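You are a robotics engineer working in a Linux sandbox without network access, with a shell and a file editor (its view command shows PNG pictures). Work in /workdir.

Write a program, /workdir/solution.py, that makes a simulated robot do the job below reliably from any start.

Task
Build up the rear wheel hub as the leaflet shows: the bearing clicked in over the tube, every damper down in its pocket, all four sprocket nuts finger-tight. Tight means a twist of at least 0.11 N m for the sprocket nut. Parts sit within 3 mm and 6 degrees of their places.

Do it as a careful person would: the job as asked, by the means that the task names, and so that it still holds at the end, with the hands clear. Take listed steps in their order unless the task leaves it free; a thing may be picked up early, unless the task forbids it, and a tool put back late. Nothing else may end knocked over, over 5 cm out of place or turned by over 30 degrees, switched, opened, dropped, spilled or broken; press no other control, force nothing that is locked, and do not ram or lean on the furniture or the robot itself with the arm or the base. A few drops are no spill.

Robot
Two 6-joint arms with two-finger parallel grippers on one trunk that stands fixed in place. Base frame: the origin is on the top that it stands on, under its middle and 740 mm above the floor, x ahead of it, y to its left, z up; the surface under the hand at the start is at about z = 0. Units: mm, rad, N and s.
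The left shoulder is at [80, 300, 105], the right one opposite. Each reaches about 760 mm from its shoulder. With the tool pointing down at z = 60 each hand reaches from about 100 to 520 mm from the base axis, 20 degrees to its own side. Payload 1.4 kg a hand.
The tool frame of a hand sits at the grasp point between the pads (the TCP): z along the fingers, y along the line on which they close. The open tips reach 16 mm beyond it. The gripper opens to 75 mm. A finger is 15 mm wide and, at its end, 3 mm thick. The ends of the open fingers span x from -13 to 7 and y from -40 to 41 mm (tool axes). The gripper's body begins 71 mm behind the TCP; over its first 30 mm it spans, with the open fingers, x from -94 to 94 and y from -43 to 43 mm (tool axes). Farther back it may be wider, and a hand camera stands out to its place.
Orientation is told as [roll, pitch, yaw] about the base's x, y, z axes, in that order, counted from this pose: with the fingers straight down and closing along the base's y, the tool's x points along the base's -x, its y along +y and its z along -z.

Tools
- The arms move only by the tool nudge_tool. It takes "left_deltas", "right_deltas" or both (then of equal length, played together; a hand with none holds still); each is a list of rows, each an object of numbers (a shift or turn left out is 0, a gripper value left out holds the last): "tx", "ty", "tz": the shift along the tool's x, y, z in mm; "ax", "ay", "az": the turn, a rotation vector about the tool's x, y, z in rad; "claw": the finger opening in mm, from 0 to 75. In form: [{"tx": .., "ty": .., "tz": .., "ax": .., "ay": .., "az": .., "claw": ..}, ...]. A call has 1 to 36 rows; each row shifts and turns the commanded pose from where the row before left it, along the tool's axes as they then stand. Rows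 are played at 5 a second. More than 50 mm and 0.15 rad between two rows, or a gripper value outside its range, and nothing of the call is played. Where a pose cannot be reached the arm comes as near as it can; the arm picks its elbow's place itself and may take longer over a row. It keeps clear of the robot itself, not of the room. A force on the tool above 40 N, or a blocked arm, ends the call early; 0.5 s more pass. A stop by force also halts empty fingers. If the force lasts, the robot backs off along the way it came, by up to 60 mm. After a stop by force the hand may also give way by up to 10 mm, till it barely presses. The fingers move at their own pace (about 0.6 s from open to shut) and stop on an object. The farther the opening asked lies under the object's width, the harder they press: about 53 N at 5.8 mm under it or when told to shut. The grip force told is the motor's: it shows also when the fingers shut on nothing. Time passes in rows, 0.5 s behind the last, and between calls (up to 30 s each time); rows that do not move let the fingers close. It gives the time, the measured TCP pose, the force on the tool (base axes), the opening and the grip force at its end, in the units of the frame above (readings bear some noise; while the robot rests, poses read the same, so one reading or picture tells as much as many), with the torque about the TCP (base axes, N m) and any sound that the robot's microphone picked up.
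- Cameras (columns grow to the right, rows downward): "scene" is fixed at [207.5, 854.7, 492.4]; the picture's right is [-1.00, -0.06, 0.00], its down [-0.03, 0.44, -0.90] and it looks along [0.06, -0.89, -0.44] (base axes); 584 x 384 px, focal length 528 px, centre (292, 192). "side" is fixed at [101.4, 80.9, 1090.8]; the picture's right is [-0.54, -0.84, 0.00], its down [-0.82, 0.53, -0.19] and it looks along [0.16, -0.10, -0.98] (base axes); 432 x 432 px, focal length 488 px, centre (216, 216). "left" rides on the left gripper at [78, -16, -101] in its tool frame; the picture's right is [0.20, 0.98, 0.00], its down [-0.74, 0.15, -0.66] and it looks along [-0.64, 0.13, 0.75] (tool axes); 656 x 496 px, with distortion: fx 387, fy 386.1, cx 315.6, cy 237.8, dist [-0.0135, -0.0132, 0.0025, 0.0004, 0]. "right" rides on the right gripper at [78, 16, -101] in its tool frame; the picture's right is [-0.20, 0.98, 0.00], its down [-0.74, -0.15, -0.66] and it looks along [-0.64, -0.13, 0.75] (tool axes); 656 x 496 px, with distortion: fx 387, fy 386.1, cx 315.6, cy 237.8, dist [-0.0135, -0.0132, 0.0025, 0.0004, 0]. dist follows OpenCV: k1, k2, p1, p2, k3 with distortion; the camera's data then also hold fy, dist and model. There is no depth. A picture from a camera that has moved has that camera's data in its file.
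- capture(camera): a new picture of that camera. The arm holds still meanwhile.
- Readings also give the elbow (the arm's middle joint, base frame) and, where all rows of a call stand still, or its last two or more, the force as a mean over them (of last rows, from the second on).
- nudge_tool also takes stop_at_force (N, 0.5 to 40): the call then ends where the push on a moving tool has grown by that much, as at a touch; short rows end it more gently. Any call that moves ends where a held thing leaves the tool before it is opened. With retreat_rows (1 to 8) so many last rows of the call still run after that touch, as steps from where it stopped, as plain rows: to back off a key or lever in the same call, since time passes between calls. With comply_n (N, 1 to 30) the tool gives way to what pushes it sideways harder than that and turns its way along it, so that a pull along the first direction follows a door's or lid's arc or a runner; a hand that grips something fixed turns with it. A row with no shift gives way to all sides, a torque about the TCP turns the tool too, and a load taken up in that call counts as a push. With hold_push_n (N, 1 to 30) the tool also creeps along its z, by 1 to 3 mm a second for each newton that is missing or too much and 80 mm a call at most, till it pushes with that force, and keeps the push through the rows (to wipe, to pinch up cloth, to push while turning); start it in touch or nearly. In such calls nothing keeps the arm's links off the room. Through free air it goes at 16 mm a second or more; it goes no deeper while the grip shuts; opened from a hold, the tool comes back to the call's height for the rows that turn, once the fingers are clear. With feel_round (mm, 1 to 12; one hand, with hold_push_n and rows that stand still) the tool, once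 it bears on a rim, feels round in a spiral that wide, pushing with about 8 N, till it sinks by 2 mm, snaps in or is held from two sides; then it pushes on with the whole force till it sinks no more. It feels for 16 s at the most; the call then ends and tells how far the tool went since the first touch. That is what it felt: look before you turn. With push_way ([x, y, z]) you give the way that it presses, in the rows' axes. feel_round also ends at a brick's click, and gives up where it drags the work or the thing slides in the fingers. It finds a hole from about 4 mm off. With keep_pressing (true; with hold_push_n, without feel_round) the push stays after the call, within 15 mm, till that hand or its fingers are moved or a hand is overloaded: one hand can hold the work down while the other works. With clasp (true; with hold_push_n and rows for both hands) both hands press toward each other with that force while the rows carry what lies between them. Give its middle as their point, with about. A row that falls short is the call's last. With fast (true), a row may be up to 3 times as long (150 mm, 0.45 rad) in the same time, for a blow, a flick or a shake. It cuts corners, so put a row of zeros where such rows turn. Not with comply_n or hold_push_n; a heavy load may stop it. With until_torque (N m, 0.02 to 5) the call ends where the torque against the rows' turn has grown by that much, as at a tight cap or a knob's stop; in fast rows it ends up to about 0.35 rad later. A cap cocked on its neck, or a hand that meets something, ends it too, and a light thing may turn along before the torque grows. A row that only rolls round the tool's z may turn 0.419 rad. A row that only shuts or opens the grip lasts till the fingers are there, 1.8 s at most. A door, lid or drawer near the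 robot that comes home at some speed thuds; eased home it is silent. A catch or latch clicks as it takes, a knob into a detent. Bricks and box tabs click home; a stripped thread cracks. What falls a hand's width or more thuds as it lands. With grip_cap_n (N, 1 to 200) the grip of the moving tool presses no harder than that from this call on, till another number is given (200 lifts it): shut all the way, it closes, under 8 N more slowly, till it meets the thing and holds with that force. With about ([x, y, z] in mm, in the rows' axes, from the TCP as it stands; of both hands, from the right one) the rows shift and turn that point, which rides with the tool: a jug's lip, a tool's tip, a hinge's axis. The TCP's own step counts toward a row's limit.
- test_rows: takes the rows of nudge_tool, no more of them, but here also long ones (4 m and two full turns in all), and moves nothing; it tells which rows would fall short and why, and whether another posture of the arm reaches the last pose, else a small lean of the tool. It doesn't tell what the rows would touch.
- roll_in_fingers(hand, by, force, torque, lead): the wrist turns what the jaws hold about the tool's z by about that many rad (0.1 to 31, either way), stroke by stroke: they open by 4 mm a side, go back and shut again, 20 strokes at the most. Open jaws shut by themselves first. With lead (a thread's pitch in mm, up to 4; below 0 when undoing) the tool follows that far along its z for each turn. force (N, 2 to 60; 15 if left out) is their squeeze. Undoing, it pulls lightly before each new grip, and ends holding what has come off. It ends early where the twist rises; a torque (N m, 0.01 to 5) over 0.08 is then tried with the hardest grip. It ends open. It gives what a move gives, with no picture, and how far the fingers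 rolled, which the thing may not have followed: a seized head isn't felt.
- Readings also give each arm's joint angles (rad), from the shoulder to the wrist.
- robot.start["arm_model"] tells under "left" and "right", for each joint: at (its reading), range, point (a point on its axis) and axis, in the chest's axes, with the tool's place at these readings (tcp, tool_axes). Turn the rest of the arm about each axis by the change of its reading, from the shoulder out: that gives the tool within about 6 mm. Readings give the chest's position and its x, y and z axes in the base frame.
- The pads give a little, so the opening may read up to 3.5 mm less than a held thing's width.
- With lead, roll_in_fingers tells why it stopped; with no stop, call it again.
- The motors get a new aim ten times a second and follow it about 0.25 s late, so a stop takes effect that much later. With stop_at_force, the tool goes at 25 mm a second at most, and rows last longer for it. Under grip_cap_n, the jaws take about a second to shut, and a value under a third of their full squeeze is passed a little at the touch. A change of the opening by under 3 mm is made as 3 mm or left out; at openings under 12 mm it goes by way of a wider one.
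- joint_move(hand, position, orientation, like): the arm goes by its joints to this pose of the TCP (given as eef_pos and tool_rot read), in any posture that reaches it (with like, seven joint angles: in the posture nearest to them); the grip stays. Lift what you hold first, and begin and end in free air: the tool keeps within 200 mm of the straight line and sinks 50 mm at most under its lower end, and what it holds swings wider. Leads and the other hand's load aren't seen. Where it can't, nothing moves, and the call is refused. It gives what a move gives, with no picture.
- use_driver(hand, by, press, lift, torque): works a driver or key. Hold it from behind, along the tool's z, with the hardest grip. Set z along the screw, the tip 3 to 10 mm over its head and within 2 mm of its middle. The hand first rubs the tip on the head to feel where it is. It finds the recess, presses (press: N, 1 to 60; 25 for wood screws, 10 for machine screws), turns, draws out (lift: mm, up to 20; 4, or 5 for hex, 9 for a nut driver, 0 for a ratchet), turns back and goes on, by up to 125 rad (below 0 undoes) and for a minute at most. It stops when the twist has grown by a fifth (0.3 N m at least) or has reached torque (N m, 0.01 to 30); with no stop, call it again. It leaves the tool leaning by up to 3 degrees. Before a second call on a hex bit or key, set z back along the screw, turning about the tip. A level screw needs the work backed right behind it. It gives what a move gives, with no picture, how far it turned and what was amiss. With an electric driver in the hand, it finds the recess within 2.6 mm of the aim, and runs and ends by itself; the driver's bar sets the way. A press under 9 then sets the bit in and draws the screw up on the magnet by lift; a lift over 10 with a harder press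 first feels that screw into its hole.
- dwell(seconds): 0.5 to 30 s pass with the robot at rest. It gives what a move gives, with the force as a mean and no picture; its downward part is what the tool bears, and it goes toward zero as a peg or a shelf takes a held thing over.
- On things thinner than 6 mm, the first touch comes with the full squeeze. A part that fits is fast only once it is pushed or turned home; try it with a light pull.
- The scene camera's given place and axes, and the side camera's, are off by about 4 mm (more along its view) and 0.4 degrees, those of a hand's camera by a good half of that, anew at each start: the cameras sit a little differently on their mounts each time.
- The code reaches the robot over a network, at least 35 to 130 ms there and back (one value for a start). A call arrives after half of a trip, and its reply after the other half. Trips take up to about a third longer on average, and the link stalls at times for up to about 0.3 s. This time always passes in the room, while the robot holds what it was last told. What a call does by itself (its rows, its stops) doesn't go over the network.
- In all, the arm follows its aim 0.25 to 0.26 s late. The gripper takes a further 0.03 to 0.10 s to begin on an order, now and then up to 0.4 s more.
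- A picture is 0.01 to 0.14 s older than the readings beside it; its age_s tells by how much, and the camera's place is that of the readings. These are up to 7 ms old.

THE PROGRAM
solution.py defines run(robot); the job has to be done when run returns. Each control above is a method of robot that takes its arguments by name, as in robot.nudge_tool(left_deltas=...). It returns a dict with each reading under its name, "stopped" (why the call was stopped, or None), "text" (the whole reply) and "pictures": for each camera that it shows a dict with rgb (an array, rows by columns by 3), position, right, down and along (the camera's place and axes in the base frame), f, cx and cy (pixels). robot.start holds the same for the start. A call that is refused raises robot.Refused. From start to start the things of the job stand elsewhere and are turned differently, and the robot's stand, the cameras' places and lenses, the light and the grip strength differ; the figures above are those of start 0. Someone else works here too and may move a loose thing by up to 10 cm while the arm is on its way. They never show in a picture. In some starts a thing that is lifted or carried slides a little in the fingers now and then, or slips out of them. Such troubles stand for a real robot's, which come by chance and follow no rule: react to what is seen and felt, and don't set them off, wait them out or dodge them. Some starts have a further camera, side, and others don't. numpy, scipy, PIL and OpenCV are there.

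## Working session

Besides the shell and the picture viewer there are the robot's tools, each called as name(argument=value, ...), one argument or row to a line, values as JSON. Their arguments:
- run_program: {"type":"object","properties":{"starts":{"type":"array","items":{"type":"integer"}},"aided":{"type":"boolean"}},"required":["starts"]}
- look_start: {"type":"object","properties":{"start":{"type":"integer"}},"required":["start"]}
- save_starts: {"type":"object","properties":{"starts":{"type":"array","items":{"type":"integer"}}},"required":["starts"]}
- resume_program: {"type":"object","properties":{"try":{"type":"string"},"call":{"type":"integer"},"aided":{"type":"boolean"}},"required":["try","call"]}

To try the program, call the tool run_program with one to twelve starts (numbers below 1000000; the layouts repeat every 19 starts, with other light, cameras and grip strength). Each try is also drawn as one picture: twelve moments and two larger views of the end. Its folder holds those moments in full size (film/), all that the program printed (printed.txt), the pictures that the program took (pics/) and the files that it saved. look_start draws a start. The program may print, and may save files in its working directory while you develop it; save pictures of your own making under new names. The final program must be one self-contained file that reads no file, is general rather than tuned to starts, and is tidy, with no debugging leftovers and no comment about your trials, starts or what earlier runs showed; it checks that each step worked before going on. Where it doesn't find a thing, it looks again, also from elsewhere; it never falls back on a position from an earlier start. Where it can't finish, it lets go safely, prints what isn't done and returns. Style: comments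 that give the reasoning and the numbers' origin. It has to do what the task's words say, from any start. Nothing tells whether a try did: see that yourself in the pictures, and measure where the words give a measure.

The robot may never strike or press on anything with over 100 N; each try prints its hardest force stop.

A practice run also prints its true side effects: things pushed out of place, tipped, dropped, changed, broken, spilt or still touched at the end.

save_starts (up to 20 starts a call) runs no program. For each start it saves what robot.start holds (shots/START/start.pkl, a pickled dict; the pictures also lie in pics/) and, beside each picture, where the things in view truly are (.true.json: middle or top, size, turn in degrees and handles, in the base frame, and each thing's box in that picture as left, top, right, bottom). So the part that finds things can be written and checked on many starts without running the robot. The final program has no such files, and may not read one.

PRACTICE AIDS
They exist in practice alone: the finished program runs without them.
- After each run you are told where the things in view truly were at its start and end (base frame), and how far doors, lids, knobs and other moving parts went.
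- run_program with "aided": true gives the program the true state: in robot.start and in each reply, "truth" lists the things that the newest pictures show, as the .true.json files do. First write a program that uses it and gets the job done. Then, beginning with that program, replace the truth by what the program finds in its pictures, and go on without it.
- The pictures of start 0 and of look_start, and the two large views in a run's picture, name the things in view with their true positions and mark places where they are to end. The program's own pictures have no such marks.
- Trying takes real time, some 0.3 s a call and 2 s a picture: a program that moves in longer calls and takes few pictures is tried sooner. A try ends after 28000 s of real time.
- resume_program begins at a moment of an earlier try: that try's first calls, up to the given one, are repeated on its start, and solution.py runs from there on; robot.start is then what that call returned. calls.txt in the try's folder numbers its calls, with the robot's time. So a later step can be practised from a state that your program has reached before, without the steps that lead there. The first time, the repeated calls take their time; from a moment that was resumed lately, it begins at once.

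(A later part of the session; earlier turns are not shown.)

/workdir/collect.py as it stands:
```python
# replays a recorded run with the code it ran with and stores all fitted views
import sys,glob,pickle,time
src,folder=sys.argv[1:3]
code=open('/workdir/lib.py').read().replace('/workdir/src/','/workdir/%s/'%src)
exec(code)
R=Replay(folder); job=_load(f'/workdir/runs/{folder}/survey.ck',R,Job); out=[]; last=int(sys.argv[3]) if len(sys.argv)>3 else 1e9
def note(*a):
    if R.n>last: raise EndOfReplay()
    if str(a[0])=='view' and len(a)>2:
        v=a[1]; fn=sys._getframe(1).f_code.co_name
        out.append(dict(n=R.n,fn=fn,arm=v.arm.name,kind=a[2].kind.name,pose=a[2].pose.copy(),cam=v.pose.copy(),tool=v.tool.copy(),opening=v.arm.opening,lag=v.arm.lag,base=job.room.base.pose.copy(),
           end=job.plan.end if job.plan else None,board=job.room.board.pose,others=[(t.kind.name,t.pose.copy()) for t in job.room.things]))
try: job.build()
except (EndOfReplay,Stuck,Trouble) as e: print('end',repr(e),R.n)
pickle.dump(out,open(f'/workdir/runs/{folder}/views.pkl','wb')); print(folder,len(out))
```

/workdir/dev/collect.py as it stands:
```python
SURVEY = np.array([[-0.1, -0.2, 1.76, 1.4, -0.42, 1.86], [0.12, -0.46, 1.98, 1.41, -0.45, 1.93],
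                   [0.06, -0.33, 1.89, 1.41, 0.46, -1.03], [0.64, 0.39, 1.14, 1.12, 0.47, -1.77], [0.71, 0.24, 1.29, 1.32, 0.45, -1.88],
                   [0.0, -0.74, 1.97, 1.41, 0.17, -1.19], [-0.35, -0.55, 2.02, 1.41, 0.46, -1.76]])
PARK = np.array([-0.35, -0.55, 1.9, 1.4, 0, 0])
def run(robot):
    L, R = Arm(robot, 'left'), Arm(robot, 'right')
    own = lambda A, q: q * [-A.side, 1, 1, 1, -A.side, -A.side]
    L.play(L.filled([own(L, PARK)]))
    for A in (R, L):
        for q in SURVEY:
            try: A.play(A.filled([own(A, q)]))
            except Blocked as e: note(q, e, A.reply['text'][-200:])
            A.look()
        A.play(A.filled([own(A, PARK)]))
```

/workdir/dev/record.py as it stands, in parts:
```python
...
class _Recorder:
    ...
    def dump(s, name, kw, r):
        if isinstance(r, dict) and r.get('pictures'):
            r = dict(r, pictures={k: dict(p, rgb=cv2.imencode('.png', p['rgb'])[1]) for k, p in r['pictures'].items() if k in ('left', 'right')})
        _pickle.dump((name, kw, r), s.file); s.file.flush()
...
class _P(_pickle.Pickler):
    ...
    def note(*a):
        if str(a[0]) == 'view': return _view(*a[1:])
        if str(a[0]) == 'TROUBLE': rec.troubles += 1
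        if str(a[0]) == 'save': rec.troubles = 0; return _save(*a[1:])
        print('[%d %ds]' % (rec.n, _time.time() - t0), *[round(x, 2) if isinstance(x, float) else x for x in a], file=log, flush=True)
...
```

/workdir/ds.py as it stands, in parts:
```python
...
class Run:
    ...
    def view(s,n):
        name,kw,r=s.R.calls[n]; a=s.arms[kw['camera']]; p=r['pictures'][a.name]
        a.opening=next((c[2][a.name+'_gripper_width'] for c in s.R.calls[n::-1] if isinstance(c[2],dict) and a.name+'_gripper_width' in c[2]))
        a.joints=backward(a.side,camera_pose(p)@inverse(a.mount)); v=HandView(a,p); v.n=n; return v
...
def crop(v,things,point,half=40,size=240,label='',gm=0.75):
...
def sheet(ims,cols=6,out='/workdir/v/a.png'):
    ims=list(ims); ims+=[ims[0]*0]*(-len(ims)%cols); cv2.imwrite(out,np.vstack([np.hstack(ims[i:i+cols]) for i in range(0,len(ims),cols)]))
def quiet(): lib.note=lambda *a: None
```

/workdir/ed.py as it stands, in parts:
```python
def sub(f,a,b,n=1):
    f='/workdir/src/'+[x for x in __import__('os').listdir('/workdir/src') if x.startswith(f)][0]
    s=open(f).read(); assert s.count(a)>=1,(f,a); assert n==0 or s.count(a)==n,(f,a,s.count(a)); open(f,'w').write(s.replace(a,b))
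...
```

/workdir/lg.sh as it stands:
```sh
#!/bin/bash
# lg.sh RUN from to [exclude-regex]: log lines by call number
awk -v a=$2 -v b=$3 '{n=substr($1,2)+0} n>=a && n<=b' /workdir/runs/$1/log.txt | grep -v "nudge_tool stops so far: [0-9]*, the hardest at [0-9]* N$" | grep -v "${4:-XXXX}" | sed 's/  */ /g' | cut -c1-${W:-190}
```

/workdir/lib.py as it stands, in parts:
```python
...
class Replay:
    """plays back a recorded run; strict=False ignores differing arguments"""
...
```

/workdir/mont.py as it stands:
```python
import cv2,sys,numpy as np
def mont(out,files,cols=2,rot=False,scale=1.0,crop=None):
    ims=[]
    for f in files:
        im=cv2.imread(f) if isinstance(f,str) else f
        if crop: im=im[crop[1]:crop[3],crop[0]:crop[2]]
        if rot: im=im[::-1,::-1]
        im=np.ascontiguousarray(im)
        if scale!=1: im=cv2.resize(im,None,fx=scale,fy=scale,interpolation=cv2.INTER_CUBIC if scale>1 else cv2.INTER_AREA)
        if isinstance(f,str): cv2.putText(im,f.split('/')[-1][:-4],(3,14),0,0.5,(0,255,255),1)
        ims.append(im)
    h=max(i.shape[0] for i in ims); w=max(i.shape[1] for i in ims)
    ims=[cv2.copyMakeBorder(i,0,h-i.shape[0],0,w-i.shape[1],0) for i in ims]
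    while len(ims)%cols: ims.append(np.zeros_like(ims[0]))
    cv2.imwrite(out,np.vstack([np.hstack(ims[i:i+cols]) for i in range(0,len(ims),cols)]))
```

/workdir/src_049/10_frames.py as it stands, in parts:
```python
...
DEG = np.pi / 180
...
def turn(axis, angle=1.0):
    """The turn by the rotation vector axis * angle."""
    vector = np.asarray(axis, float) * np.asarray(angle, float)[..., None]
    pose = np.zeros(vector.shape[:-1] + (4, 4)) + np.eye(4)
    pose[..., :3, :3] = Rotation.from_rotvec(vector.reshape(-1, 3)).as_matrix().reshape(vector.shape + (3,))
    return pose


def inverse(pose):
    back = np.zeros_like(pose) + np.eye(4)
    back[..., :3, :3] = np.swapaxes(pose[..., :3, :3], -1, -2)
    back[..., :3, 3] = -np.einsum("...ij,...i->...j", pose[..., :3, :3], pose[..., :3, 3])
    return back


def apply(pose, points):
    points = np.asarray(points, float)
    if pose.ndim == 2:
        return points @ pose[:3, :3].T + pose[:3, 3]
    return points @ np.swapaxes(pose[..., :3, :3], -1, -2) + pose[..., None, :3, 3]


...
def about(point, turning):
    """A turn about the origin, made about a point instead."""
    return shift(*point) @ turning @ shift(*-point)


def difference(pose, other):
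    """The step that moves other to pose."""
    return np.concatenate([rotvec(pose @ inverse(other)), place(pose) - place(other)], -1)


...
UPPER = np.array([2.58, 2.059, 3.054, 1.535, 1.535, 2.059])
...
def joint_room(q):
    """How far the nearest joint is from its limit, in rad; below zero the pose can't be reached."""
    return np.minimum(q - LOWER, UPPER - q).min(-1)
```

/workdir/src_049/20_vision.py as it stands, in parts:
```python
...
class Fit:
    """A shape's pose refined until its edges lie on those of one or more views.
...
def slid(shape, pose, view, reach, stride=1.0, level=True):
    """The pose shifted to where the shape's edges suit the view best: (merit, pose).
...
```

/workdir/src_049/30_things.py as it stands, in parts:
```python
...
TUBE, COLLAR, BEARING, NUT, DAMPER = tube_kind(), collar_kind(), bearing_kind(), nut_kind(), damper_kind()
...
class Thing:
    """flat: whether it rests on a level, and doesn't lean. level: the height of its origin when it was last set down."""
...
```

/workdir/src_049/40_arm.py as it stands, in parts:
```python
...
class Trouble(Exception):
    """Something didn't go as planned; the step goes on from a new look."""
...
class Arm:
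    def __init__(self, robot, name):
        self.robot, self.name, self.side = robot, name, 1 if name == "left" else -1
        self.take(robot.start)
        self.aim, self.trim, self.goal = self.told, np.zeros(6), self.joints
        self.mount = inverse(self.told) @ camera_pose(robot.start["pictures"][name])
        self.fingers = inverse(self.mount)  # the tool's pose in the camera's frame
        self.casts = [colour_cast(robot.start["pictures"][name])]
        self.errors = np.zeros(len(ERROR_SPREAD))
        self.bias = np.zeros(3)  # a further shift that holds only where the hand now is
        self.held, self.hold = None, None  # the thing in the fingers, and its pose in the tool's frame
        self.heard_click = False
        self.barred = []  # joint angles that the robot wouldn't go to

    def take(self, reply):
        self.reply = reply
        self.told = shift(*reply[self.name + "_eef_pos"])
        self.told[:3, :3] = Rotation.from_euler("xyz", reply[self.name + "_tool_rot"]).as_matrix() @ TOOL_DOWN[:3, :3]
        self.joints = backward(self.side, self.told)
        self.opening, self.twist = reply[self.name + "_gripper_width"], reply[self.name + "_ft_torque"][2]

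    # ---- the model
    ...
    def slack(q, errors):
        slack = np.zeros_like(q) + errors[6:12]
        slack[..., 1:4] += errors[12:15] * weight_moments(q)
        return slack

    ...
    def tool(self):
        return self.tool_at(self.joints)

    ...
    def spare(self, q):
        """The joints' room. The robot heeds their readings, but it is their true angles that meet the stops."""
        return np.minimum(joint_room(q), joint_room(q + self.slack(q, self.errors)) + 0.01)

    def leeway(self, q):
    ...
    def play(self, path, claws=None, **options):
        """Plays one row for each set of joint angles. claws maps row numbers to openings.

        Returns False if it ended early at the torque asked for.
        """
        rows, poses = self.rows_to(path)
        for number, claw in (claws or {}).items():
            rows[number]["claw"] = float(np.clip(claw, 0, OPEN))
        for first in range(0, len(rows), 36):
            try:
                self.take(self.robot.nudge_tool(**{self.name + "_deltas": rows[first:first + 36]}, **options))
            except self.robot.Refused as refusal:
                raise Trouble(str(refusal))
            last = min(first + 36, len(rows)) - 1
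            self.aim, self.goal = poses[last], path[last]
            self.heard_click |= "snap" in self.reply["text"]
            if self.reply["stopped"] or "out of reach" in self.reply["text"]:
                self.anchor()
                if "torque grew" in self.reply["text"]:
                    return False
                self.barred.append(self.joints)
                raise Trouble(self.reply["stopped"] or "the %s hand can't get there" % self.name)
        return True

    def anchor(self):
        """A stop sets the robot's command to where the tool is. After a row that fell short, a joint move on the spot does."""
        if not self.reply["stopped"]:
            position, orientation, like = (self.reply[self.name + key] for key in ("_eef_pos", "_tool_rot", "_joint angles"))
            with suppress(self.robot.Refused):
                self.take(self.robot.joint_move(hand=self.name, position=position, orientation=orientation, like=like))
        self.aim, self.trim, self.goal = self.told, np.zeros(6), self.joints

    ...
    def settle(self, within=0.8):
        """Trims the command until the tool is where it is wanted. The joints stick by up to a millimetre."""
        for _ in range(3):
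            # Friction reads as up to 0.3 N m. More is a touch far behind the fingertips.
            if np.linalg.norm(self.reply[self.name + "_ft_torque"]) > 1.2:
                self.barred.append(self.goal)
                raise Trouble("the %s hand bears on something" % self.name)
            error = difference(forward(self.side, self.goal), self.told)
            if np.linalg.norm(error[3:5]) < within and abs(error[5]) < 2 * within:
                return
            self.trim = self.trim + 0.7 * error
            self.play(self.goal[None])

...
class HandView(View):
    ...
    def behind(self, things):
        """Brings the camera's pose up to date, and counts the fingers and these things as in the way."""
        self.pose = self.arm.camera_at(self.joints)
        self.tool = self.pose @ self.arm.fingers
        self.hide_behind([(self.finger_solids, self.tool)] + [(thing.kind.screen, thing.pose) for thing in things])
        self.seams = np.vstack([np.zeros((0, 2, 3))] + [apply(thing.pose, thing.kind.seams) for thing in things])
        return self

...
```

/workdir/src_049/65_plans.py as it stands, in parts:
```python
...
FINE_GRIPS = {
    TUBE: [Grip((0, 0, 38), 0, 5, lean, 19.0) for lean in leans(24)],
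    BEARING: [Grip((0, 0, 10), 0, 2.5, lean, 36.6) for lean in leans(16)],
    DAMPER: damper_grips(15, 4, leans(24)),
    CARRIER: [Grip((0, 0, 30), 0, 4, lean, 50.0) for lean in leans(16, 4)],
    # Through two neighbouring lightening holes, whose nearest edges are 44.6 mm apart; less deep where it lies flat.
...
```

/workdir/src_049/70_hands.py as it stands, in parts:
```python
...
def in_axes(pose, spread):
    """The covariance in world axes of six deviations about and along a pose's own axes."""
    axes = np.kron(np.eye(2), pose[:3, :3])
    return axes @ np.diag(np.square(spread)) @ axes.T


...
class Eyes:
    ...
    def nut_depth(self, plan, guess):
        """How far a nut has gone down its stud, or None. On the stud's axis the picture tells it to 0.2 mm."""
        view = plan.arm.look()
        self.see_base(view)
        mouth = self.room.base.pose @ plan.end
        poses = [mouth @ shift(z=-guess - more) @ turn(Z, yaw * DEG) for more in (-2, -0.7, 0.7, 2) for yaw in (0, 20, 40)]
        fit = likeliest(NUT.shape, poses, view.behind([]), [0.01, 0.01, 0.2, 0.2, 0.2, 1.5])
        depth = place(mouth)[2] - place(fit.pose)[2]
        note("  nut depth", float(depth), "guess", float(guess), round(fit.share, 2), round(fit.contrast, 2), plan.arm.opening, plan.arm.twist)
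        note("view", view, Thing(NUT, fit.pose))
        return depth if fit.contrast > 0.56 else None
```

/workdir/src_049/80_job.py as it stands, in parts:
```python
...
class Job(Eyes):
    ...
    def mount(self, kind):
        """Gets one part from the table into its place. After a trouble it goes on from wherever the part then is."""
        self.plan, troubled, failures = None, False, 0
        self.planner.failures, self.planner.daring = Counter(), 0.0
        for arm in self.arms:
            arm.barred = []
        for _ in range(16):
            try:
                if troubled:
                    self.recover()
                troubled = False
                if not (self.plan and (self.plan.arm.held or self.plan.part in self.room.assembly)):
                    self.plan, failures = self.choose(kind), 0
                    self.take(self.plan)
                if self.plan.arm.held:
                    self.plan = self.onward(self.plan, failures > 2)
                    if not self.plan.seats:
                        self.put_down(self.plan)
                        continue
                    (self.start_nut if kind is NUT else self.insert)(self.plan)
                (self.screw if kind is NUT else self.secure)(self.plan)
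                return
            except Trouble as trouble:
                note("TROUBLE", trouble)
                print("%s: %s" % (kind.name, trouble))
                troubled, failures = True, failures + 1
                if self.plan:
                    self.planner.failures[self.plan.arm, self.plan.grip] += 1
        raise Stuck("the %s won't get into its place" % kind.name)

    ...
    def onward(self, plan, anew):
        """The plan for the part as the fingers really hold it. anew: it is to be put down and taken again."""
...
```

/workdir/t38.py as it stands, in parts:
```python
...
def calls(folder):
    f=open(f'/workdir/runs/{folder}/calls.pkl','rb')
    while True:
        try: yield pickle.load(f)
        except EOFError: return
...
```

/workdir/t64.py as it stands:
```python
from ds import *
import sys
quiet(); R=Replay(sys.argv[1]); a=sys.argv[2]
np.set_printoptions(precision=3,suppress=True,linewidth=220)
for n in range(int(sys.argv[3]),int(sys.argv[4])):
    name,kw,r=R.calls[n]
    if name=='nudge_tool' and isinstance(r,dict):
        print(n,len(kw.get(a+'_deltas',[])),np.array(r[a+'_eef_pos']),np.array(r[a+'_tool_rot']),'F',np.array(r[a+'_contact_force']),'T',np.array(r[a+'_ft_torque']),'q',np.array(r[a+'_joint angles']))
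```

```bash
cd /workdir && W=200 ./lg.sh 049_start252 464 526 "test_rows" | head -40; python3 t64.py 049_start252 right 455 530 | tail -8;  python3 t64.py 049_start252 left 470 530 | tail -8
```

```text
[464 2029s] > nudge_tool stopped in row 6 (right hand): the force on the tool passed its limit at 40 N (the readings are from after the stop); the commanded pose is now the measured one
[464 2029s] TROUBLE stopped in row 6 (right hand): the force on the tool passed its limit at 40 N (the readings are from after the stop); the commanded pose is now the measured one
[471 2050s] seek ['wheel'] left [315. 7. 288.] []
[476 2061s] seek ['wheel'] right [ 233. -103. 265.] []
[480 2072s] > nudge_tool stopped in row 11 (left hand): the force on the tool passed its limit at 40 N (the readings are from after the stop); the commanded pose is now the measured one
[480 2072s] TROUBLE stopped in row 11 (left hand): the force on the tool passed its limit at 40 N (the readings are from after the stop); the commanded pose is now the measured one
[487 2089s] seek ['wheel'] right [ 357. -157. 240.] []
[492 2116s] seek ['wheel'] left [215. 53. 268.] []
[495 2143s] seek ['wheel'] left [352. 195. 234.] []
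[497 2174s] > nudge_tool stopped in row 27 (left hand): the force on the tool passed its limit at 44 N (the readings are from after the stop); the commanded pose is now the measured one
[497 2174s] TROUBLE stopped in row 27 (left hand): the force on the tool passed its limit at 44 N (the readings are from after the stop); the commanded pose is now the measured one
[502 2207s] seek ['wheel'] left [304. 140. 252.] []
[507 2233s] seek ['wheel'] right [125. -33. 257.] []
[510 2250s] seek ['wheel'] right [ 370. -193. 254.] []
[522 2259s] TROUBLE there is no place to look from
[524 2260s] TROUBLE row 1 steps farther than a row can; nothing moved
[526 2261s] TROUBLE row 1 steps farther than a row can; nothing moved
491 0 [ 212.1 -358.5  213. ] [-0.056 -0.381 -0.305] F [ 1.5 -0.1  1.1] T [0.02 0.07 0.06] q [-0.312 -0.511  0.     1.841  1.433  1.625 -0.005]
494 0 [ 212.1 -358.5  212.9] [-0.056 -0.381 -0.307] F [ 1.1 -0.8  0.9] T [0.05 0.01 0.02] q [-0.312 -0.511  0.     1.841  1.431  1.625 -0.005]
497 0 [ 212.1 -358.5  212.9] [-0.056 -0.381 -0.306] F [ 0.4 -0.2 -0.5] T [-0.01  0.02 -0.02] q [-0.312 -0.511  0.     1.841  1.433  1.625 -0.005]
499 0 [ 212.1 -358.5  212.9] [-0.056 -0.381 -0.306] F [-0.4  0.   0. ] T [-0.02  0.02  0.02] q [-0.312 -0.511  0.     1.841  1.433  1.625 -0.005]
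501 0 [ 212.1 -358.5  212.9] [-0.056 -0.381 -0.306] F [-0.4 -0.5  0.4] T [-0.01  0.01  0.  ] q [-0.312 -0.511  0.     1.841  1.433  1.625 -0.005]
504 0 [ 212.1 -358.5  213. ] [-0.056 -0.381 -0.306] F [ 0.3 -0.6 -0.2] T [-0.01  0.01  0.02] q [-0.312 -0.511  0.     1.841  1.433  1.625 -0.005]
506 13 [191.7 -32.9 157.7] [ 0.169  0.176 -0.117] F [-2.8 -1.4 -0.7] T [0.03 0.   0.01] q [0.857 0.117 0.    1.623 1.358 1.332 0.995]
509 20 [ 359.7 -144.7  138. ] [0.019 0.147 1.918] F [  6.  -13.3  11.8] T [ 0.98 -0.05 -0.8 ] q [ 0.667  0.344  0.     1.403  1.459  1.705 -1.244]
491 11 [248.4  56.2 148. ] [-0.276  0.438  0.335] F [ 4.  17.2 19.9] T [-0.54 -2.11  1.79] q [0.543 0.204 0.    1.669 1.328 1.061 0.923]
494 23 [346.5 128.  127. ] [ 0.232  0.227 -2.344] F [-1.   3.1 -1.6] T [-0.06  0.   -0.05] q [ 0.782 -0.007  0.     1.906  1.005  1.794 -1.614]
497 27 [ 285.3 -108.2  193.7] [-0.351  0.236  0.419] F [-0.8  5.6 15.1] T [ 0.47 -0.86  0.22] q [0.867 0.578 0.    0.909 1.368 1.258 1.374]
499 4 [ 290.1 -106.   211.5] [-0.365  0.236  0.424] F [-4.3  4.2 -2.8] T [-0.04  0.03 -0.03] q [0.855 0.604 0.    0.796 1.443 1.253 1.372]
501 26 [303.2  86.8 137.6] [ 0.159  0.328 -2.318] F [-1.3  3.6  4.6] T [-0.3  -0.08 -0.09] q [ 1.028  0.122  0.     1.747  1.204  1.929 -1.33 ]
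504 22 [216.9 350.4 194.3] [-0.007 -0.379  0.339] F [ 1.7 -0.5  1.7] T [ 0.05 -0.02  0.01] q [-0.314 -0.532  0.     1.93   1.365  1.573  0.023]
506 0 [216.9 350.4 194.2] [-0.007 -0.379  0.339] F [ 0.6 -1.3  0. ] T [ 0.03 -0.02  0.  ] q [-0.314 -0.532  0.     1.93   1.365  1.573  0.023]
509 0 [216.8 350.3 194.2] [-0.007 -0.379  0.339] F [ 1.4 -0.7  1.3] T [0.05 0.   0.01] q [-0.314 -0.534  0.     1.93   1.365  1.573  0.023]
```

```bash
cd /workdir && W=150 ./lg.sh 049_start264 607 662 "test_rows\|held nut\|view" | head -60; python3 t64.py 049_start264 right 622 645 | cut -c1-170
```

```text
[607 2406s] took nut 15.8 [ 0.39 0.25 -0.5 -1.74 0.42 0.61]
[610 2412s] onward True 5.21 [32. 32. 48.] 0
[613 2420s] base wheel 0.79 93 [-0.14 -0.05 -0.01 -1.86 5.33 1.21]
[615 2425s] base wheel 0.74 67 [-0.08 -0.09 0.09 -1.56 0.24 1.43]
[615 2425s] trim [-0.75 1.97 0.09]
[617 2432s] base wheel 0.86 71 [-0.71 -0.19 0.09 -0.48 -1.5 0.74]
[617 2432s] by ray -2.21
[617 2432s] stands [ 0.33 -0.12 0.47 1.07 -1.62 0. ] lag 6.01 [0.9, 1.8, 11.6]
[619 2443s] base wheel 0.84 69 [-0.61 -0.22 0.05 -0.04 -1.46 0.98]
[619 2443s] stands [-0.15 0.19 -0.09 0.4 -0.13 -4.67] lag 3.92 [1.3, 1.4, 10.0]
[621 2459s] base wheel 0.61 103 [-0.62 0.31 -0.09 0.28 -2.07 1.86]
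[623 2467s] pulled 0.25 lag -2.59
[626 2475s] base wheel 0.54 89 [-0.06 0.05 0.13 0.25 -1.01 2.59]
[626 2476s] nut depth 4.64 guess 2.96 0.6 0.76 23.5 0.01
[628 2492s] stroke 117 66 True 14.0 0.04
[629 2494s] base wheel 0.71 88 [-0.16 0.07 0.72 3.14 0.57 2.85]
[629 2494s] nut depth 5.67 guess 5.28 0.72 0.82 14.0 0.04
[631 2524s] stroke 180 0 True 14.1 0.01
[632 2526s] base wheel 0.66 88 [-0.2 0.05 1.63 2.32 0.2 3.18]
[632 2526s] nut depth 6.19 guess 6.3 0.78 0.81 14.1 0.01
[634 2551s] stroke 177 0 True 12.6 -0.08
[635 2552s] base wheel 0.52 72 [-0.07 -0.02 -0.08 3.17 0.38 2.66]
[635 2553s] TURNED 3.0 0.76 0.51
[635 2553s] nut depth 6.63 guess 6.81 0.7 0.76 12.6 -0.08
[637 2584s] stroke 174 0 True 12.7 -0.1
[638 2585s] base wheel 0.12 17 [-0.01 -0.01 1.05 1.23 -3.33 0.61]
[638 2585s] base wheel 0.69 109 [-0.57 0.81 6.47 5.61 1.59 3.31]
[638 2586s] nut depth 7.43 guess 7.23 0.72 0.84 12.7 -0.1
[640 2606s] > nudge_tool right hand out of reach, approached as far as the arm can: row 7 (row 7: joint 4 at its end (1 is at the shoulder); short by 
[641 2610s] TROUBLE the right hand can't get there
[649 2629s] base wheel 0.19 33 [-0.06 -0.03 -0.45 0.52 -1.08 -0.62]
[649 2629s] base wheel 0.76 143 [-0.39 0.27 10.14 9.01 0.61 0.33]
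[649 2630s] nut depth 8.28 guess 7.42 0.77 0.84 26.0 -0.04
[652 2636s] base wheel 0.69 121 [-0.04 0.01 0.12 0.09 0.29 0.43]
[652 2636s] nut depth 8.44 guess 8.28 0.7 0.78 26.0 0.02
[654 2656s] stroke 24 180 True 14.0 -0.02
[655 2658s] base wheel 0.74 124 [ 0.06 0.12 -0.05 0.01 -0.03 0.28]
[655 2658s] nut depth 9.19 guess 9.15 0.7 0.8 14.0 -0.02
[657 2687s] stroke 204 0 True 12.7 0.07
[658 2689s] base wheel 0.73 124 [ 0.05 0.15 -0.11 0.05 -0.04 0.4 ]
[658 2689s] nut depth 10.01 guess 9.9 0.59 0.77 12.7 0.07
[660 2718s] stroke 204 0 True 13.7 0.02
[661 2720s] base wheel 0.74 125 [ 0.07 0.18 0.01 -0.45 -0.49 0.85]
[661 2720s] nut depth 10.63 guess 10.72 0.67 0.81 13.7 0.02
622 4 [340.8  37.6 127.1] [ 0.019 -0.274  0.44 ] F [-2.7 -3.3 -7.5] T [ 0.04 -0.18  0.07] q [0.873 0.599 0.    1.023 1.262 1.669 0.419]
624 2 [340.7  37.5 124.3] [ 0.021 -0.274  0.438] F [6.7 5.8 2.6] T [-0.05  0.12  0.06] q [0.873 0.592 0.    1.045 1.246 1.665 0.419]
625 2 [339.8  37.9 123.5] [ 0.023 -0.276  0.431] F [2.4 3.3 0.9] T [-0.03  0.01  0.01] q [0.874 0.59  0.    1.051 1.241 1.667 0.426]
627 10 [348.8  34.5 126.3] [-0.079 -0.265  2.489] F [-5.3 -5.3  0.2] T [ 0.01 -0.09 -0.05] q [ 0.855  0.642  0.     0.948  1.487  1.302 -1.614]
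628 9 [343.5  41.2 126.8] [ 0.07  -0.157 -0.73 ] F [-3.9 -2.7  0.3] T [ 0.   -0.08  0.04] q [0.838 0.656 0.    0.927 1.489 1.728 1.557]
630 12 [350.7  34.1 124.5] [-0.067 -0.267  2.431] F [-3.7 -4.3 -0.1] T [ 0.23 -0.27  0.  ] q [ 0.852  0.654  0.     0.934  1.485  1.304 -1.562]
631 9 [344.6  44.1 125. ] [ 0.066 -0.145 -0.707] F [-0.3  0.3  0.2] T [ 0.84 -0.63  0.01] q [0.836 0.674 0.    0.902 1.492 1.714 1.532]
633 12 [354.8  35.8 125. ] [-0.066 -0.267  2.368] F [-1.3 -2.1  0.6] T [ 0.67 -0.5   0.02] q [ 0.848  0.674  0.     0.901  1.485  1.307 -1.499]
634 9 [347.9  46.8 125.1] [ 0.075 -0.143 -0.702] F [-9.6 -9.1 -0.1] T [ 1.01 -0.8  -0.08] q [0.833 0.688 0.    0.881 1.492 1.71  1.524]
636 12 [357.2  37.7 124.5] [-0.064 -0.272  2.327] F [-2.  -3.1  0.1] T [ 0.2  -0.16  0.08] q [ 0.846  0.686  0.     0.883  1.48   1.307 -1.459]
637 9 [358.2  51.4 124.9] [ 0.096 -0.156 -0.708] F [-10.7 -11.   -1.4] T [ 1.07 -0.87 -0.1 ] q [0.827 0.719 0.    0.829 1.491 1.723 1.52 ]
639 11 [368.3  47.2 124.2] [-0.047 -0.3    2.06 ] F [-5.  -3.6 -0.4] T [ 0.27 -0.14 -0.02] q [ 0.836  0.761  0.     0.757  1.473  1.306 -1.197]
640 8 [368.8  54.7 124.1] [ 0.106 -0.181 -0.562] F [-4.6 -7.7  0.7] T [ 1.18 -1.28 -0.03] q [0.819 0.766 0.    0.75  1.484 1.728 1.36 ]
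642 2 [372.7  58.  124.8] [ 0.122 -0.187 -0.562] F [-3.5 -4.1 -1.8] T [ 0.07 -0.11  0.  ] q [0.819 0.775 0.    0.735 1.473 1.73  1.356]
644 3 [374.8  62.9 147.8] [ 0.186 -0.199 -0.573] F [-6.3 -7.1 -5.4] T [ 0.28 -0.3  -0.01] q [0.822 0.752 0.    0.691 1.478 1.731 1.36 ]
```

```bash
cd /workdir && cat > t72.py <<'E'
from ds import *
import sys
quiet(); r=Run('049_start252'); ims=[]
np.set_printoptions(precision=2,suppress=True,linewidth=200)
g=FINE_GRIPS[NUT][-1]
for n in (417,423,425,427):
    v=r.view(n).behind([]); hold=inverse(g.tool); res=[]
    for tip in range(-30,31,5):
        best=None
        pose=v.tool@about(g.pad,turn(Y,tip*DEG))@hold
        st=slid(NUT.shape,pose,v,24,2.0,level=False)[1]
        f=Fit(NUT.shape,st,[v],in_axes(v.tool,[0.03,0.02,0.1,4,1,3]),(4,3,2,2),pose)
        res.append((f.score,tip,f))
    print(n,[(t,round(s),round(f.share,2),round(f.contrast,2)) for s,t,f in res])
    f=max(res,key=lambda x:x[0])[2]; print('  best',difference(inverse(v.tool)@f.pose,hold)*[57,57,57,1,1,1])
    ims.append(crop(v,[Thing(NUT,f.pose)],apply(v.tool,[0,0,14.]),22,340,str(n),0.6))
sheet(ims,4)
E
python3 t72.py; grep -n "def likeliest" -A22 src/*.py | cut -d- -f3- | head -40; grep -n "^class Fit" -A62 src/20_vision.py | cut -d- -f2-
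```

```text
src/55_parts.py:95:def likeliest(shape, guesses, view, spread, expected=None):
    """The fit that explains the most edge, of those that start from these poses. It also gets that score and contrast."""
    fits = [Fit(shape, guess, [view], spread, (4, 3, 2, 2), prior) for guess, prior in zip(guesses, expected or guesses)]
    for fit in fits:
        fit.score, fit.contrast = evidence(shape, fit.pose, view)
    return max(fits, key=lambda fit: fit.score)


def turned_right(shape, pose, view):
    """A big thing's fit may have locked on to the wrong edges of its ribs or studs, some degrees off. This undoes that."""
    marks, yaws = Shape([shape.marks], shape.solids), np.arange(-9, 9.1, 0.5)
    contrasts = np.array([evidence(marks, pose @ turn(Z, yaw * DEG), view)[1] for yaw in yaws])
    # The right edges show with a contrast of about 0.75, the wrong ones with 0.5.
    if len(view.edges_of(marks, pose)) >= 24 and contrasts.max() > max(0.6, contrasts[np.abs(yaws) < 2].max() + 0.1):
        note("  TURNED", yaws[contrasts.argmax()], contrasts.max(), contrasts[np.abs(yaws) < 2].max())
        return pose @ turn(Z, yaws[contrasts.argmax()] * DEG)
    return pose


def propped(kind, pose, board):
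    """A part that leans has its foot on the table and its underside on the board's edge, which is known to 1.5 mm.

    Returns the function that tells a pose's misfits in that, or None if the part is nowhere near such a pose.
311:class Fit:
    """A shape's pose refined until its edges lie on those of one or more views.

    spread: how far the pose may lie from expected, as a 6 x 6 covariance or as six deviations
    (turns about, then shifts along the world's axes). reaches: the search width of each round, in pixels.
    ties: gives further misfits of a pose, each in its own deviations.
    Afterwards share is the part of the expected edge samples that were found within a pixel.
    """

    def __init__(self, shape, pose, views, spread, reaches=(5, 3, 2, 2), expected=None, ties=None):
        spread = np.asarray(spread, float)
        prior = np.linalg.inv(spread) if spread.ndim == 2 else np.diag(spread ** -2.0)
        expected = pose if expected is None else expected
        self.shape, self.pose, self.share, self.count, self.information = shape, pose, 0.0, 0, np.zeros((6, 6))
        for reach in reaches:
            matches, wanted = [], 0
            for view in views:
                edges = view.edges_of(shape, self.pose)
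                wanted += len(edges)
                if len(edges):
                    pixels, normals, found = view.match(carried(self.pose, edges), reach)
                    matches.append((view, edges[found, :3], pixels[found], normals[found]))
            if sum(len(match[1]) for match in matches) < 6:
                self.share, self.count = 0.0, 0
                return
            for _ in range(3):
                errors, rates = map(np.concatenate, zip(*(self.linearised(*match) for match in matches)))
                # Cauchy weights. Neighbouring samples err alike, so each counts as good to 1 px only.
                weights = 1 / (1 + (errors / max(0.5, reach / 4)) ** 2)
                self.information = rates.T @ (rates * weights[:, None])
                pull = rates.T @ (weights * errors) + prior @ difference(self.pose, expected)
                stiffness = self.information + prior
                if ties:
                    misfits = ties(self.pose)
                    rates = np.array([ties(moved(self.pose, step)) - misfits for step in 1e-3 * np.eye(6)]) / 1e-3
                    pull, stiffness = pull + rates @ misfits, stiffness + rates @ rates.T
                self.pose = moved(self.pose, -np.linalg.solve(stiffness, pull))
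            if not len(shape.marks):
                self.pose = self.pose @ turn(Z, -yaw_of(inverse(expected) @ self.pose))
            self.count = float(np.exp(-errors ** 2).sum())
            self.share = self.count / wanted

    def linearised(self, view, points, pixels, normals):
        points = apply(self.pose, points)
        local = apply(inverse(view.pose), points)
        gain = normals * view.focal / local[:, 2:]
        rate = np.c_[gain, -(gain * local[:, :2]).sum(1) / local[:, 2]] @ view.pose[:3, :3].T
        return ((view.pixels(points) - pixels) * normals).sum(1), np.c_[np.cross(points - place(self.pose), rate), rate]


def slid(shape, pose, view, reach, stride=1.0, level=True):
    """The pose shifted to where the shape's edges suit the view best: (merit, pose).

    It is shifted along its own level, or else square to the line of sight.
    """
    edges = carried(pose, view.edges_of(shape, pose))
    if len(edges) < 8:
        return 0.0, pose
    merit, by = view.slide(edges, reach, stride)
    middle, eye = edges[:, :3].mean(0), place(view.pose)
    pixel = view.pixels(middle) + by
    there = view.on_level(pixel, middle[2])[0] if level else eye + unit(view.rays(pixel)[0]) * np.linalg.norm(middle - eye)
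    return merit, shift(*(there - middle)) @ poseTraceback (most recent call last):
  File "/workdir/t72.py", line 13, in <module>
    res.append((f.score,tip,f))
                ^^^^^^^
AttributeError: 'Fit' object has no attribute 'score'. Did you mean: 'share'?
```

```bash
cd /workdir && sed -i 's/        res.append((f.score,tip,f))/        f.score,f.contrast=evidence(NUT.shape,f.pose,v); res.append((f.score,tip,f))/' t72.py && python3 t72.py; cat > t73.py <<'E'
from lib import *
import glob,os,collections
import lib; lib.note=lambda *a:None
out=[]
for d in sorted(glob.glob('runs/04[459]_start*')):
    name=os.path.basename(d)
    if not os.path.exists(d+'/calls.pkl'): continue
    try: R=Replay(name)
    except Exception as e: print(name,'skip'); continue
    for n,(c,kw,r) in enumerate(R.calls):
        if c=='nudge_tool' and isinstance(r,dict):
            for a in ('left','right'):
                if a+'_deltas' in kw:
                    q=r[a+'_joint angles']; ax=np.array([-np.sin(q[0]),np.cos(q[0]),0]); out.append((name,n,a,q[4],float(ax@r[a+'_ft_torque']),float(np.linalg.norm(r[a+'_ft_torque'])),q[5]-1.5708,q[6]))
    del R
pickle.dump(out,open('v/torques.pkl','wb'))
A=np.array([o[3:] for o in out]); print(len(A))
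for lo,hi in ((0,1.3),(1.3,1.4),(1.4,1.44),(1.44,1.47),(1.47,1.5),(1.5,1.6)):
    s=A[(A[:,0]>=lo)&(A[:,0]<hi),1]; print(lo,hi,len(s),np.percentile(s,[0,0.1,1,50,99,99.9,100]).round(2))
c=collections.defaultdict(list)
for o in out:
    if o[4]<-0.6: c[o[0],o[2]].append((o[1],round(o[3],3),round(o[4],1)))
for k,v in c.items(): print(k,len(v),v[:6])
E
time python3 t73.py
```

```text
417 [(-30, 9, 0.43, np.float64(0.45)), (-25, 3, 0.34, np.float64(0.42)), (-20, 4, 0.32, np.float64(0.42)), (-15, 13, 0.33, np.float64(0.47)), (-10, 6, 0.34, np.float64(0.44)), (-5, 9, 0.42, np.float64(0.45)), (0, 18, 0.4, np.float64(0.49)), (5, 15, 0.38, np.float64(0.48)), (10, -5, 0.35, np.float64(0.37)), (15, 17, 0.33, np.float64(0.49)), (20, 11, 0.42, np.float64(0.46)), (25, 5, 0.39, np.float64(0.43)), (30, 18, 0.48, np.float64(0.52))]
  best [ 0.34 30.12 -1.65 -1.7  -0.57 -3.64]
423 [(-30, 11, 0.4, np.float64(0.47)), (-25, 4, 0.39, np.float64(0.42)), (-20, 28, 0.41, np.float64(0.54)), (-15, 22, 0.44, np.float64(0.51)), (-10, 36, 0.53, np.float64(0.58)), (-5, 29, 0.48, np.float64(0.54)), (0, 35, 0.42, np.float64(0.58)), (5, 37, 0.43, np.float64(0.6)), (10, 34, 0.42, np.float64(0.58)), (15, 14, 0.34, np.float64(0.47)), (20, 10, 0.33, np.float64(0.45)), (25, 9, 0.29, np.float64(0.46)), (30, 11, 0.3, np.float64(0.48))]
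  best [ 0.19  5.32 -2.1  -4.24 -0.22 -0.63]
425 [(-30, 19, 0.38, np.float64(0.51)), (-25, 22, 0.31, np.float64(0.52)), (-20, 9, 0.3, np.float64(0.45)), (-15, 30, 0.38, np.float64(0.55)), (-10, 36, 0.41, np.float64(0.58)), (-5, 26, 0.46, np.float64(0.53)), (0, 31, 0.4, np.float64(0.56)), (5, 34, 0.41, np.float64(0.58)), (10, 29, 0.42, np.float64(0.55)), (15, 9, 0.37, np.float64(0.45)), (20, 8, 0.34, np.float64(0.44)), (25, 27, 0.34, np.float64(0.55)), (30, 22, 0.33, np.float64(0.53))]
  best [ 0.17 -9.61  1.66 -6.68 -0.48 -3.68]
427 [(-30, 18, 0.44, np.float64(0.5)), (-25, 13, 0.32, np.float64(0.47)), (-20, 25, 0.41, np.float64(0.53)), (-15, 42, 0.5, np.float64(0.61)), (-10, 47, 0.57, np.float64(0.64)), (-5, 41, 0.5, np.float64(0.6)), (0, 22, 0.39, np.float64(0.51)), (5, 8, 0.31, np.float64(0.45)), (10, 21, 0.33, np.float64(0.51)), (15, 6, 0.27, np.float64(0.43)), (20, 1, 0.28, np.float64(0.41)), (25, 16, 0.32, np.float64(0.49)), (30, 23, 0.3, np.float64(0.53))]
  best [-0.02 -9.65  6.35 -4.32 -0.12 -3.03]
12555
0 1.3 6199 [-0.73 -0.55 -0.23  0.01  0.28  0.44  0.66]
1.3 1.4 3637 [-1.53 -0.38 -0.25  0.    0.27  0.41  0.48]
1.4 1.44 1454 [-0.36 -0.25 -0.17 -0.    0.16  0.27  0.27]
1.44 1.47 421 [-0.65 -0.49 -0.19 -0.01  0.23  0.26  0.27]
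1.47 1.5 681 [-1.74 -1.49 -0.41 -0.01  0.19  0.23  0.23]
1.5 1.6 140 [-1.62 -1.46 -0.38 -0.03  0.17  0.18  0.18]
('044_start221', 'right') 1 [(987, 0.853, -0.7)]
('045_start235', 'right') 1 [(40, 1.072, -0.7)]
('049_start252', 'right') 4 [(223, 1.199, -0.7), (224, 1.199, -0.7), (428, 1.559, -1.6), (509, 1.459, -0.6)]
('049_start252', 'left') 2 [(491, 1.328, -1.5), (497, 1.368, -0.9)]
('049_start264', 'right') 5 [(631, 1.492, -1.0), (633, 1.485, -0.8), (634, 1.492, -1.3), (637, 1.491, -1.4), (640, 1.484, -1.7)]
real	0m48.926s
user	0m44.298s
sys	0m4.679s
```

View /workdir/v/a.png

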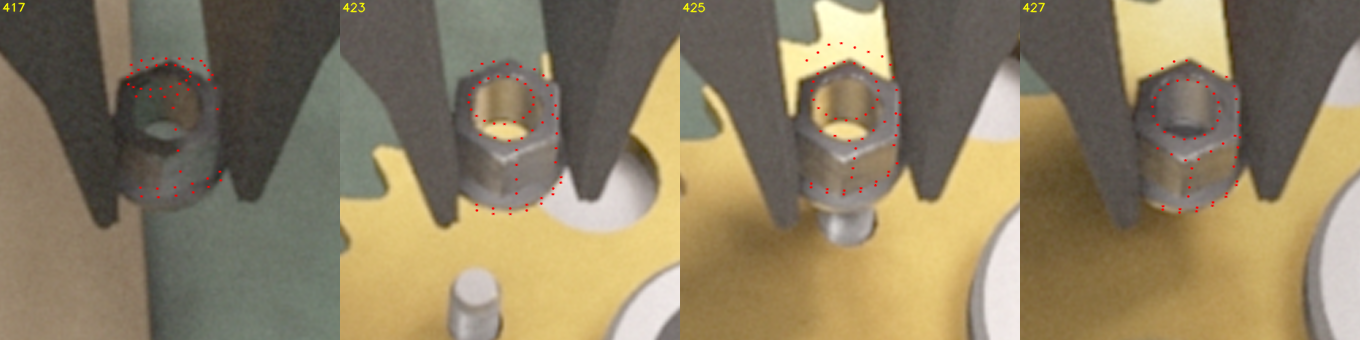

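```bash
cd /workdir && cat dev/x2.py; cat ed.py; cat build.py; grep -ah "TROUBLE" runs/04[2459]_start*/log.txt runs/039_start*/log.txt | sed 's/.*TROUBLE //; s/row [0-9]*/row N/; s/at [0-9]* N.*//' | cut -c1-70 | sort | uniq -c | sort -rn | head -40
```

```text
def run(robot):
    job = _load('/workdir/runs/045_start245/left11.ck', robot, Job)
    for t in job.room.things:
        if t.kind.name == 'stand': t.kind = STAND
    job.to_do = job.to_do[:4]
    job.build()
    job.finish()
def sub(f,a,b,n=1):
    f='/workdir/src/'+[x for x in __import__('os').listdir('/workdir/src') if x.startswith(f)][0]
    s=open(f).read(); assert s.count(a)>=1,(f,a); assert n==0 or s.count(a)==n,(f,a,s.count(a)); open(f,'w').write(s.replace(a,b))
def between(f,a,b,new):
    f='/workdir/src/'+[x for x in __import__('os').listdir('/workdir/src') if x.startswith(f)][0]
    s=open(f).read(); assert s.count(a)==1,(f,a,s.count(a)); i=s.index(a); j=s.index(b,i) if b else len(s); open(f,'w').write(s[:i]+new+s[j:])
import glob,sys,re
parts=[open(f).read().rstrip('\n') for f in sorted(glob.glob('/workdir/src/[0-9]*.py'))]
s='\n\n\n'.join(parts)+'\n'
if 'final' in sys.argv:
    s=re.sub(r'(?m)^ *note\(.*\)\n','',s)
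else:
    for f in sys.argv[1:]: s+='\n\n'+open(f).read()
    s+=open('/workdir/dev/record.py').read()
open('/workdir/solution.py','w').write(s)
compile(s,'solution.py','exec')
     30 the nut isn't where it was
     23 the wheel isn't where it was
     18 the right hand can't get there
     17 the damper lies otherwise than it seemed
     14 the left hand can't get there
     13 stopped in row N (left hand): the held thing left the tool; the comman
     12 the damper doesn't go in
     12 the collar can't be reached
     11 the nut lies otherwise than it seemed
     10 row N steps farther than a row can; nothing moved
      8 stopped in row N (right hand): the held thing left the tool; the comma
      7 the damper isn't where it was
      6 stopped in row N (right hand): the force on the tool passed its limit 
      5 the bearing isn't where it was
      4 the fingers didn't close on the nut as they should
      4 the collar lies awkwardly
      4 the collar has tipped in the fingers
      3 the left hand has no clear way
      3 the fingers have missed the nut
      3 the bearing has tipped in the fingers
      2 the tube wasn't between the fingers
      2 the tube isn't where it was
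      2 the right hand has no clear way
      2 the right hand bears on something
      2 the nut lies awkwardly
      2 the hub isn't where it was
      2 the collar isn't where it was
      2 stopped in row N (left hand): the force on the tool passed its limit 
      1 there is no room to turn the nut
      1 there is no place to look from
      1 the tube has tipped in the fingers
      1 the nut wasn't between the fingers
      1 the nut doesn't show in the fingers
      1 the fingers didn't close on the bearing as they should
      1 the damper wasn't between the fingers
      1 the collar lies otherwise than it seemed
      1 the collar doesn't show in the fingers
      1 the bearing is stuck short of its place
      1 the bearing doesn't go in
```

```bash
cd /workdir && cat > e4.py <<'E'
from ed import *
sub('80','''                    self.plan = self.onward(self.plan, failures > 2)
''','''                    # A nut that sits askew would cross its thread, so it is taken anew after any trouble.
                    self.plan = self.onward(self.plan, failures > (0 if kind is NUT else 2))
''')
sub('40','''        self.barred = []  # joint angles that the robot wouldn't go to
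''','''        self.barred = []  # joint angles that the robot wouldn't go to
        self.wrist_stop = UPPER[3]  # the reading at which the wrist's pitch meets its stop
''')
sub('40','''        self.opening, self.twist = reply[self.name + "_gripper_width"], reply[self.name + "_ft_torque"][2]
''','''        self.opening, self.torque = reply[self.name + "_gripper_width"], np.array(reply[self.name + "_ft_torque"])
''')
sub('40','''            if np.linalg.norm(self.reply[self.name + "_ft_torque"]) > 1.2:''','''            if np.linalg.norm(self.torque) > 1.2:''')
sub('80','arm.twist','arm.torque[2]',0)
sub('70','arm.twist','arm.torque[2]',0)
sub('40','''        return np.minimum(joint_room(q), joint_room(q + self.slack(q, self.errors)) + 0.01)
''','''        return np.min([joint_room(q), joint_room(q + self.slack(q, self.errors)) + 0.01, self.wrist_stop - q[..., 3]], 0)
''')
sub('40','''            except self.robot.Refused as refusal:
                raise Trouble(str(refusal))
''','''            except self.robot.Refused as refusal:
                self.anchor()
                raise Trouble(str(refusal))
''')
sub('40','''            self.heard_click |= "snap" in self.reply["text"]
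''','''            self.heard_click |= "snap" in self.reply["text"]
            # The wrist may meet its stop sooner than the model says. It then bears twice what friction does, or more.
            if self.joints[3] > UPPER[3] - 0.09 and self.torque @ turn(Z, self.joints[0])[:3, 1] < -0.7:
                self.wrist_stop = min(self.wrist_stop, self.joints[3])
                note("  WRIST", self.wrist_stop)
''')
sub('40','''After a row that fell short, a joint move on the spot does."""''','''Otherwise a joint move on the spot does."""''')
E
python3 e4.py && grep -n "\.twist" src/*.py dev/record.py | cut -c1-140; cat > t74.py <<'E'
import glob,re,numpy as np
S=[]
for f in sorted(glob.glob('runs/04[2459]_start*/log.txt')+glob.glob('runs/039_start*/log.txt')):
    L=open(f,errors='ignore').read().split('\n'); cur=None
    for l in L:
        if 'took nut' in l: cur=[f.split('/')[1],l.split()[0],float(re.search(r'took nut ([\d.]+)',l).group(1)),[],0,False]; S.append(cur)
        m=re.search(r'held nut ([\d.]+) (-?\d+) ([\d.]+)',l)
        if m and cur: cur[3].append((float(m.group(1)),float(m.group(3))))
        if 'stands' in l and cur and not cur[5]: cur[4]+=1
        if 'pulled' in l and cur and float(re.search(r'pulled ([\d.]+)',l).group(1))<2.2: cur[5]=True
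S=[s for s in S if s[5]]
for name,g in (('flats',[s for s in S if s[2]<14.5]),('flange',[s for s in S if s[2]>=14.5])): print(name,len(g),'pecks',np.mean([s[4] for s in g]).round(2),np.max([s[4] for s in g]))
best=sorted((max(h[0] for h in s[3][:3]),max(h[1] for h in s[3][:3]),s[0],s[1],s[2],s[4]) for s in S)
for b in best[:12]: print(b)
E
python3 t74.py
```

```text
src/65_plans.py:97:        self.mouths, self.depth, self.stages, self.ledge, self.twist, self.presses = mouths, depth, stages, ledge, twist 
src/80_job.py:252:        twist = seat.twist * np.array([1, 2, 3, 2, 1, 0, -1, -2, -3, -2, -1, 0]) / 3Traceback (most recent call last):
  File "/workdir/t74.py", line 10, in <module>
    if 'pulled' in l and cur and float(re.search(r'pulled ([\d.]+)',l).group(1))<2.2: cur[5]=True
                                       ^^^^^^^^^^^^^^^^^^^^^^^^^^^^^^^^^^^^^
AttributeError: 'NoneType' object has no attribute 'group'
```

```bash
cd /workdir && grep -ah "pulled" runs/039_start119/log.txt | head -2; sed -i "s/if 'pulled' in l and cur and float/if re.search(r'pulled [\\\\d.]+',l) and cur and float/" t74.py && python3 t74.py
```

```text
[482 1338s]    pulled [-0.97 -0.39 -6.24] lag -4.65
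[548 1754s]    pulled [ 3.64 -1.8   4.01] lag -0.0
flats 113 pecks 1.35 5
flange 35 pecks 1.86 4
(0.53, 0.59, '045_start240', '[327', 13.6, 1)
(0.55, 0.6, '045_start229', '[289', 13.8, 1)
(0.56, 0.65, '045_start231', '[358', 13.8, 1)
(0.57, 0.65, '042_start198', '[497', 13.6, 2)
(0.58, 0.71, '044_start215', '[277', 15.5, 4)
(0.59, 0.67, '044_start221', '[315', 13.9, 1)
(0.59, 0.76, '045_start236', '[290', 13.7, 1)
(0.6, 0.68, '042_start193', '[347', 13.8, 1)
(0.61, 0.64, '044_start217', '[493', 13.6, 1)
(0.61, 0.64, '049_start255', '[508', 13.8, 1)
(0.61, 0.68, '049_start255', '[299', 13.8, 1)
(0.61, 0.72, '049_start264', '[534', 15.3, 3)
```

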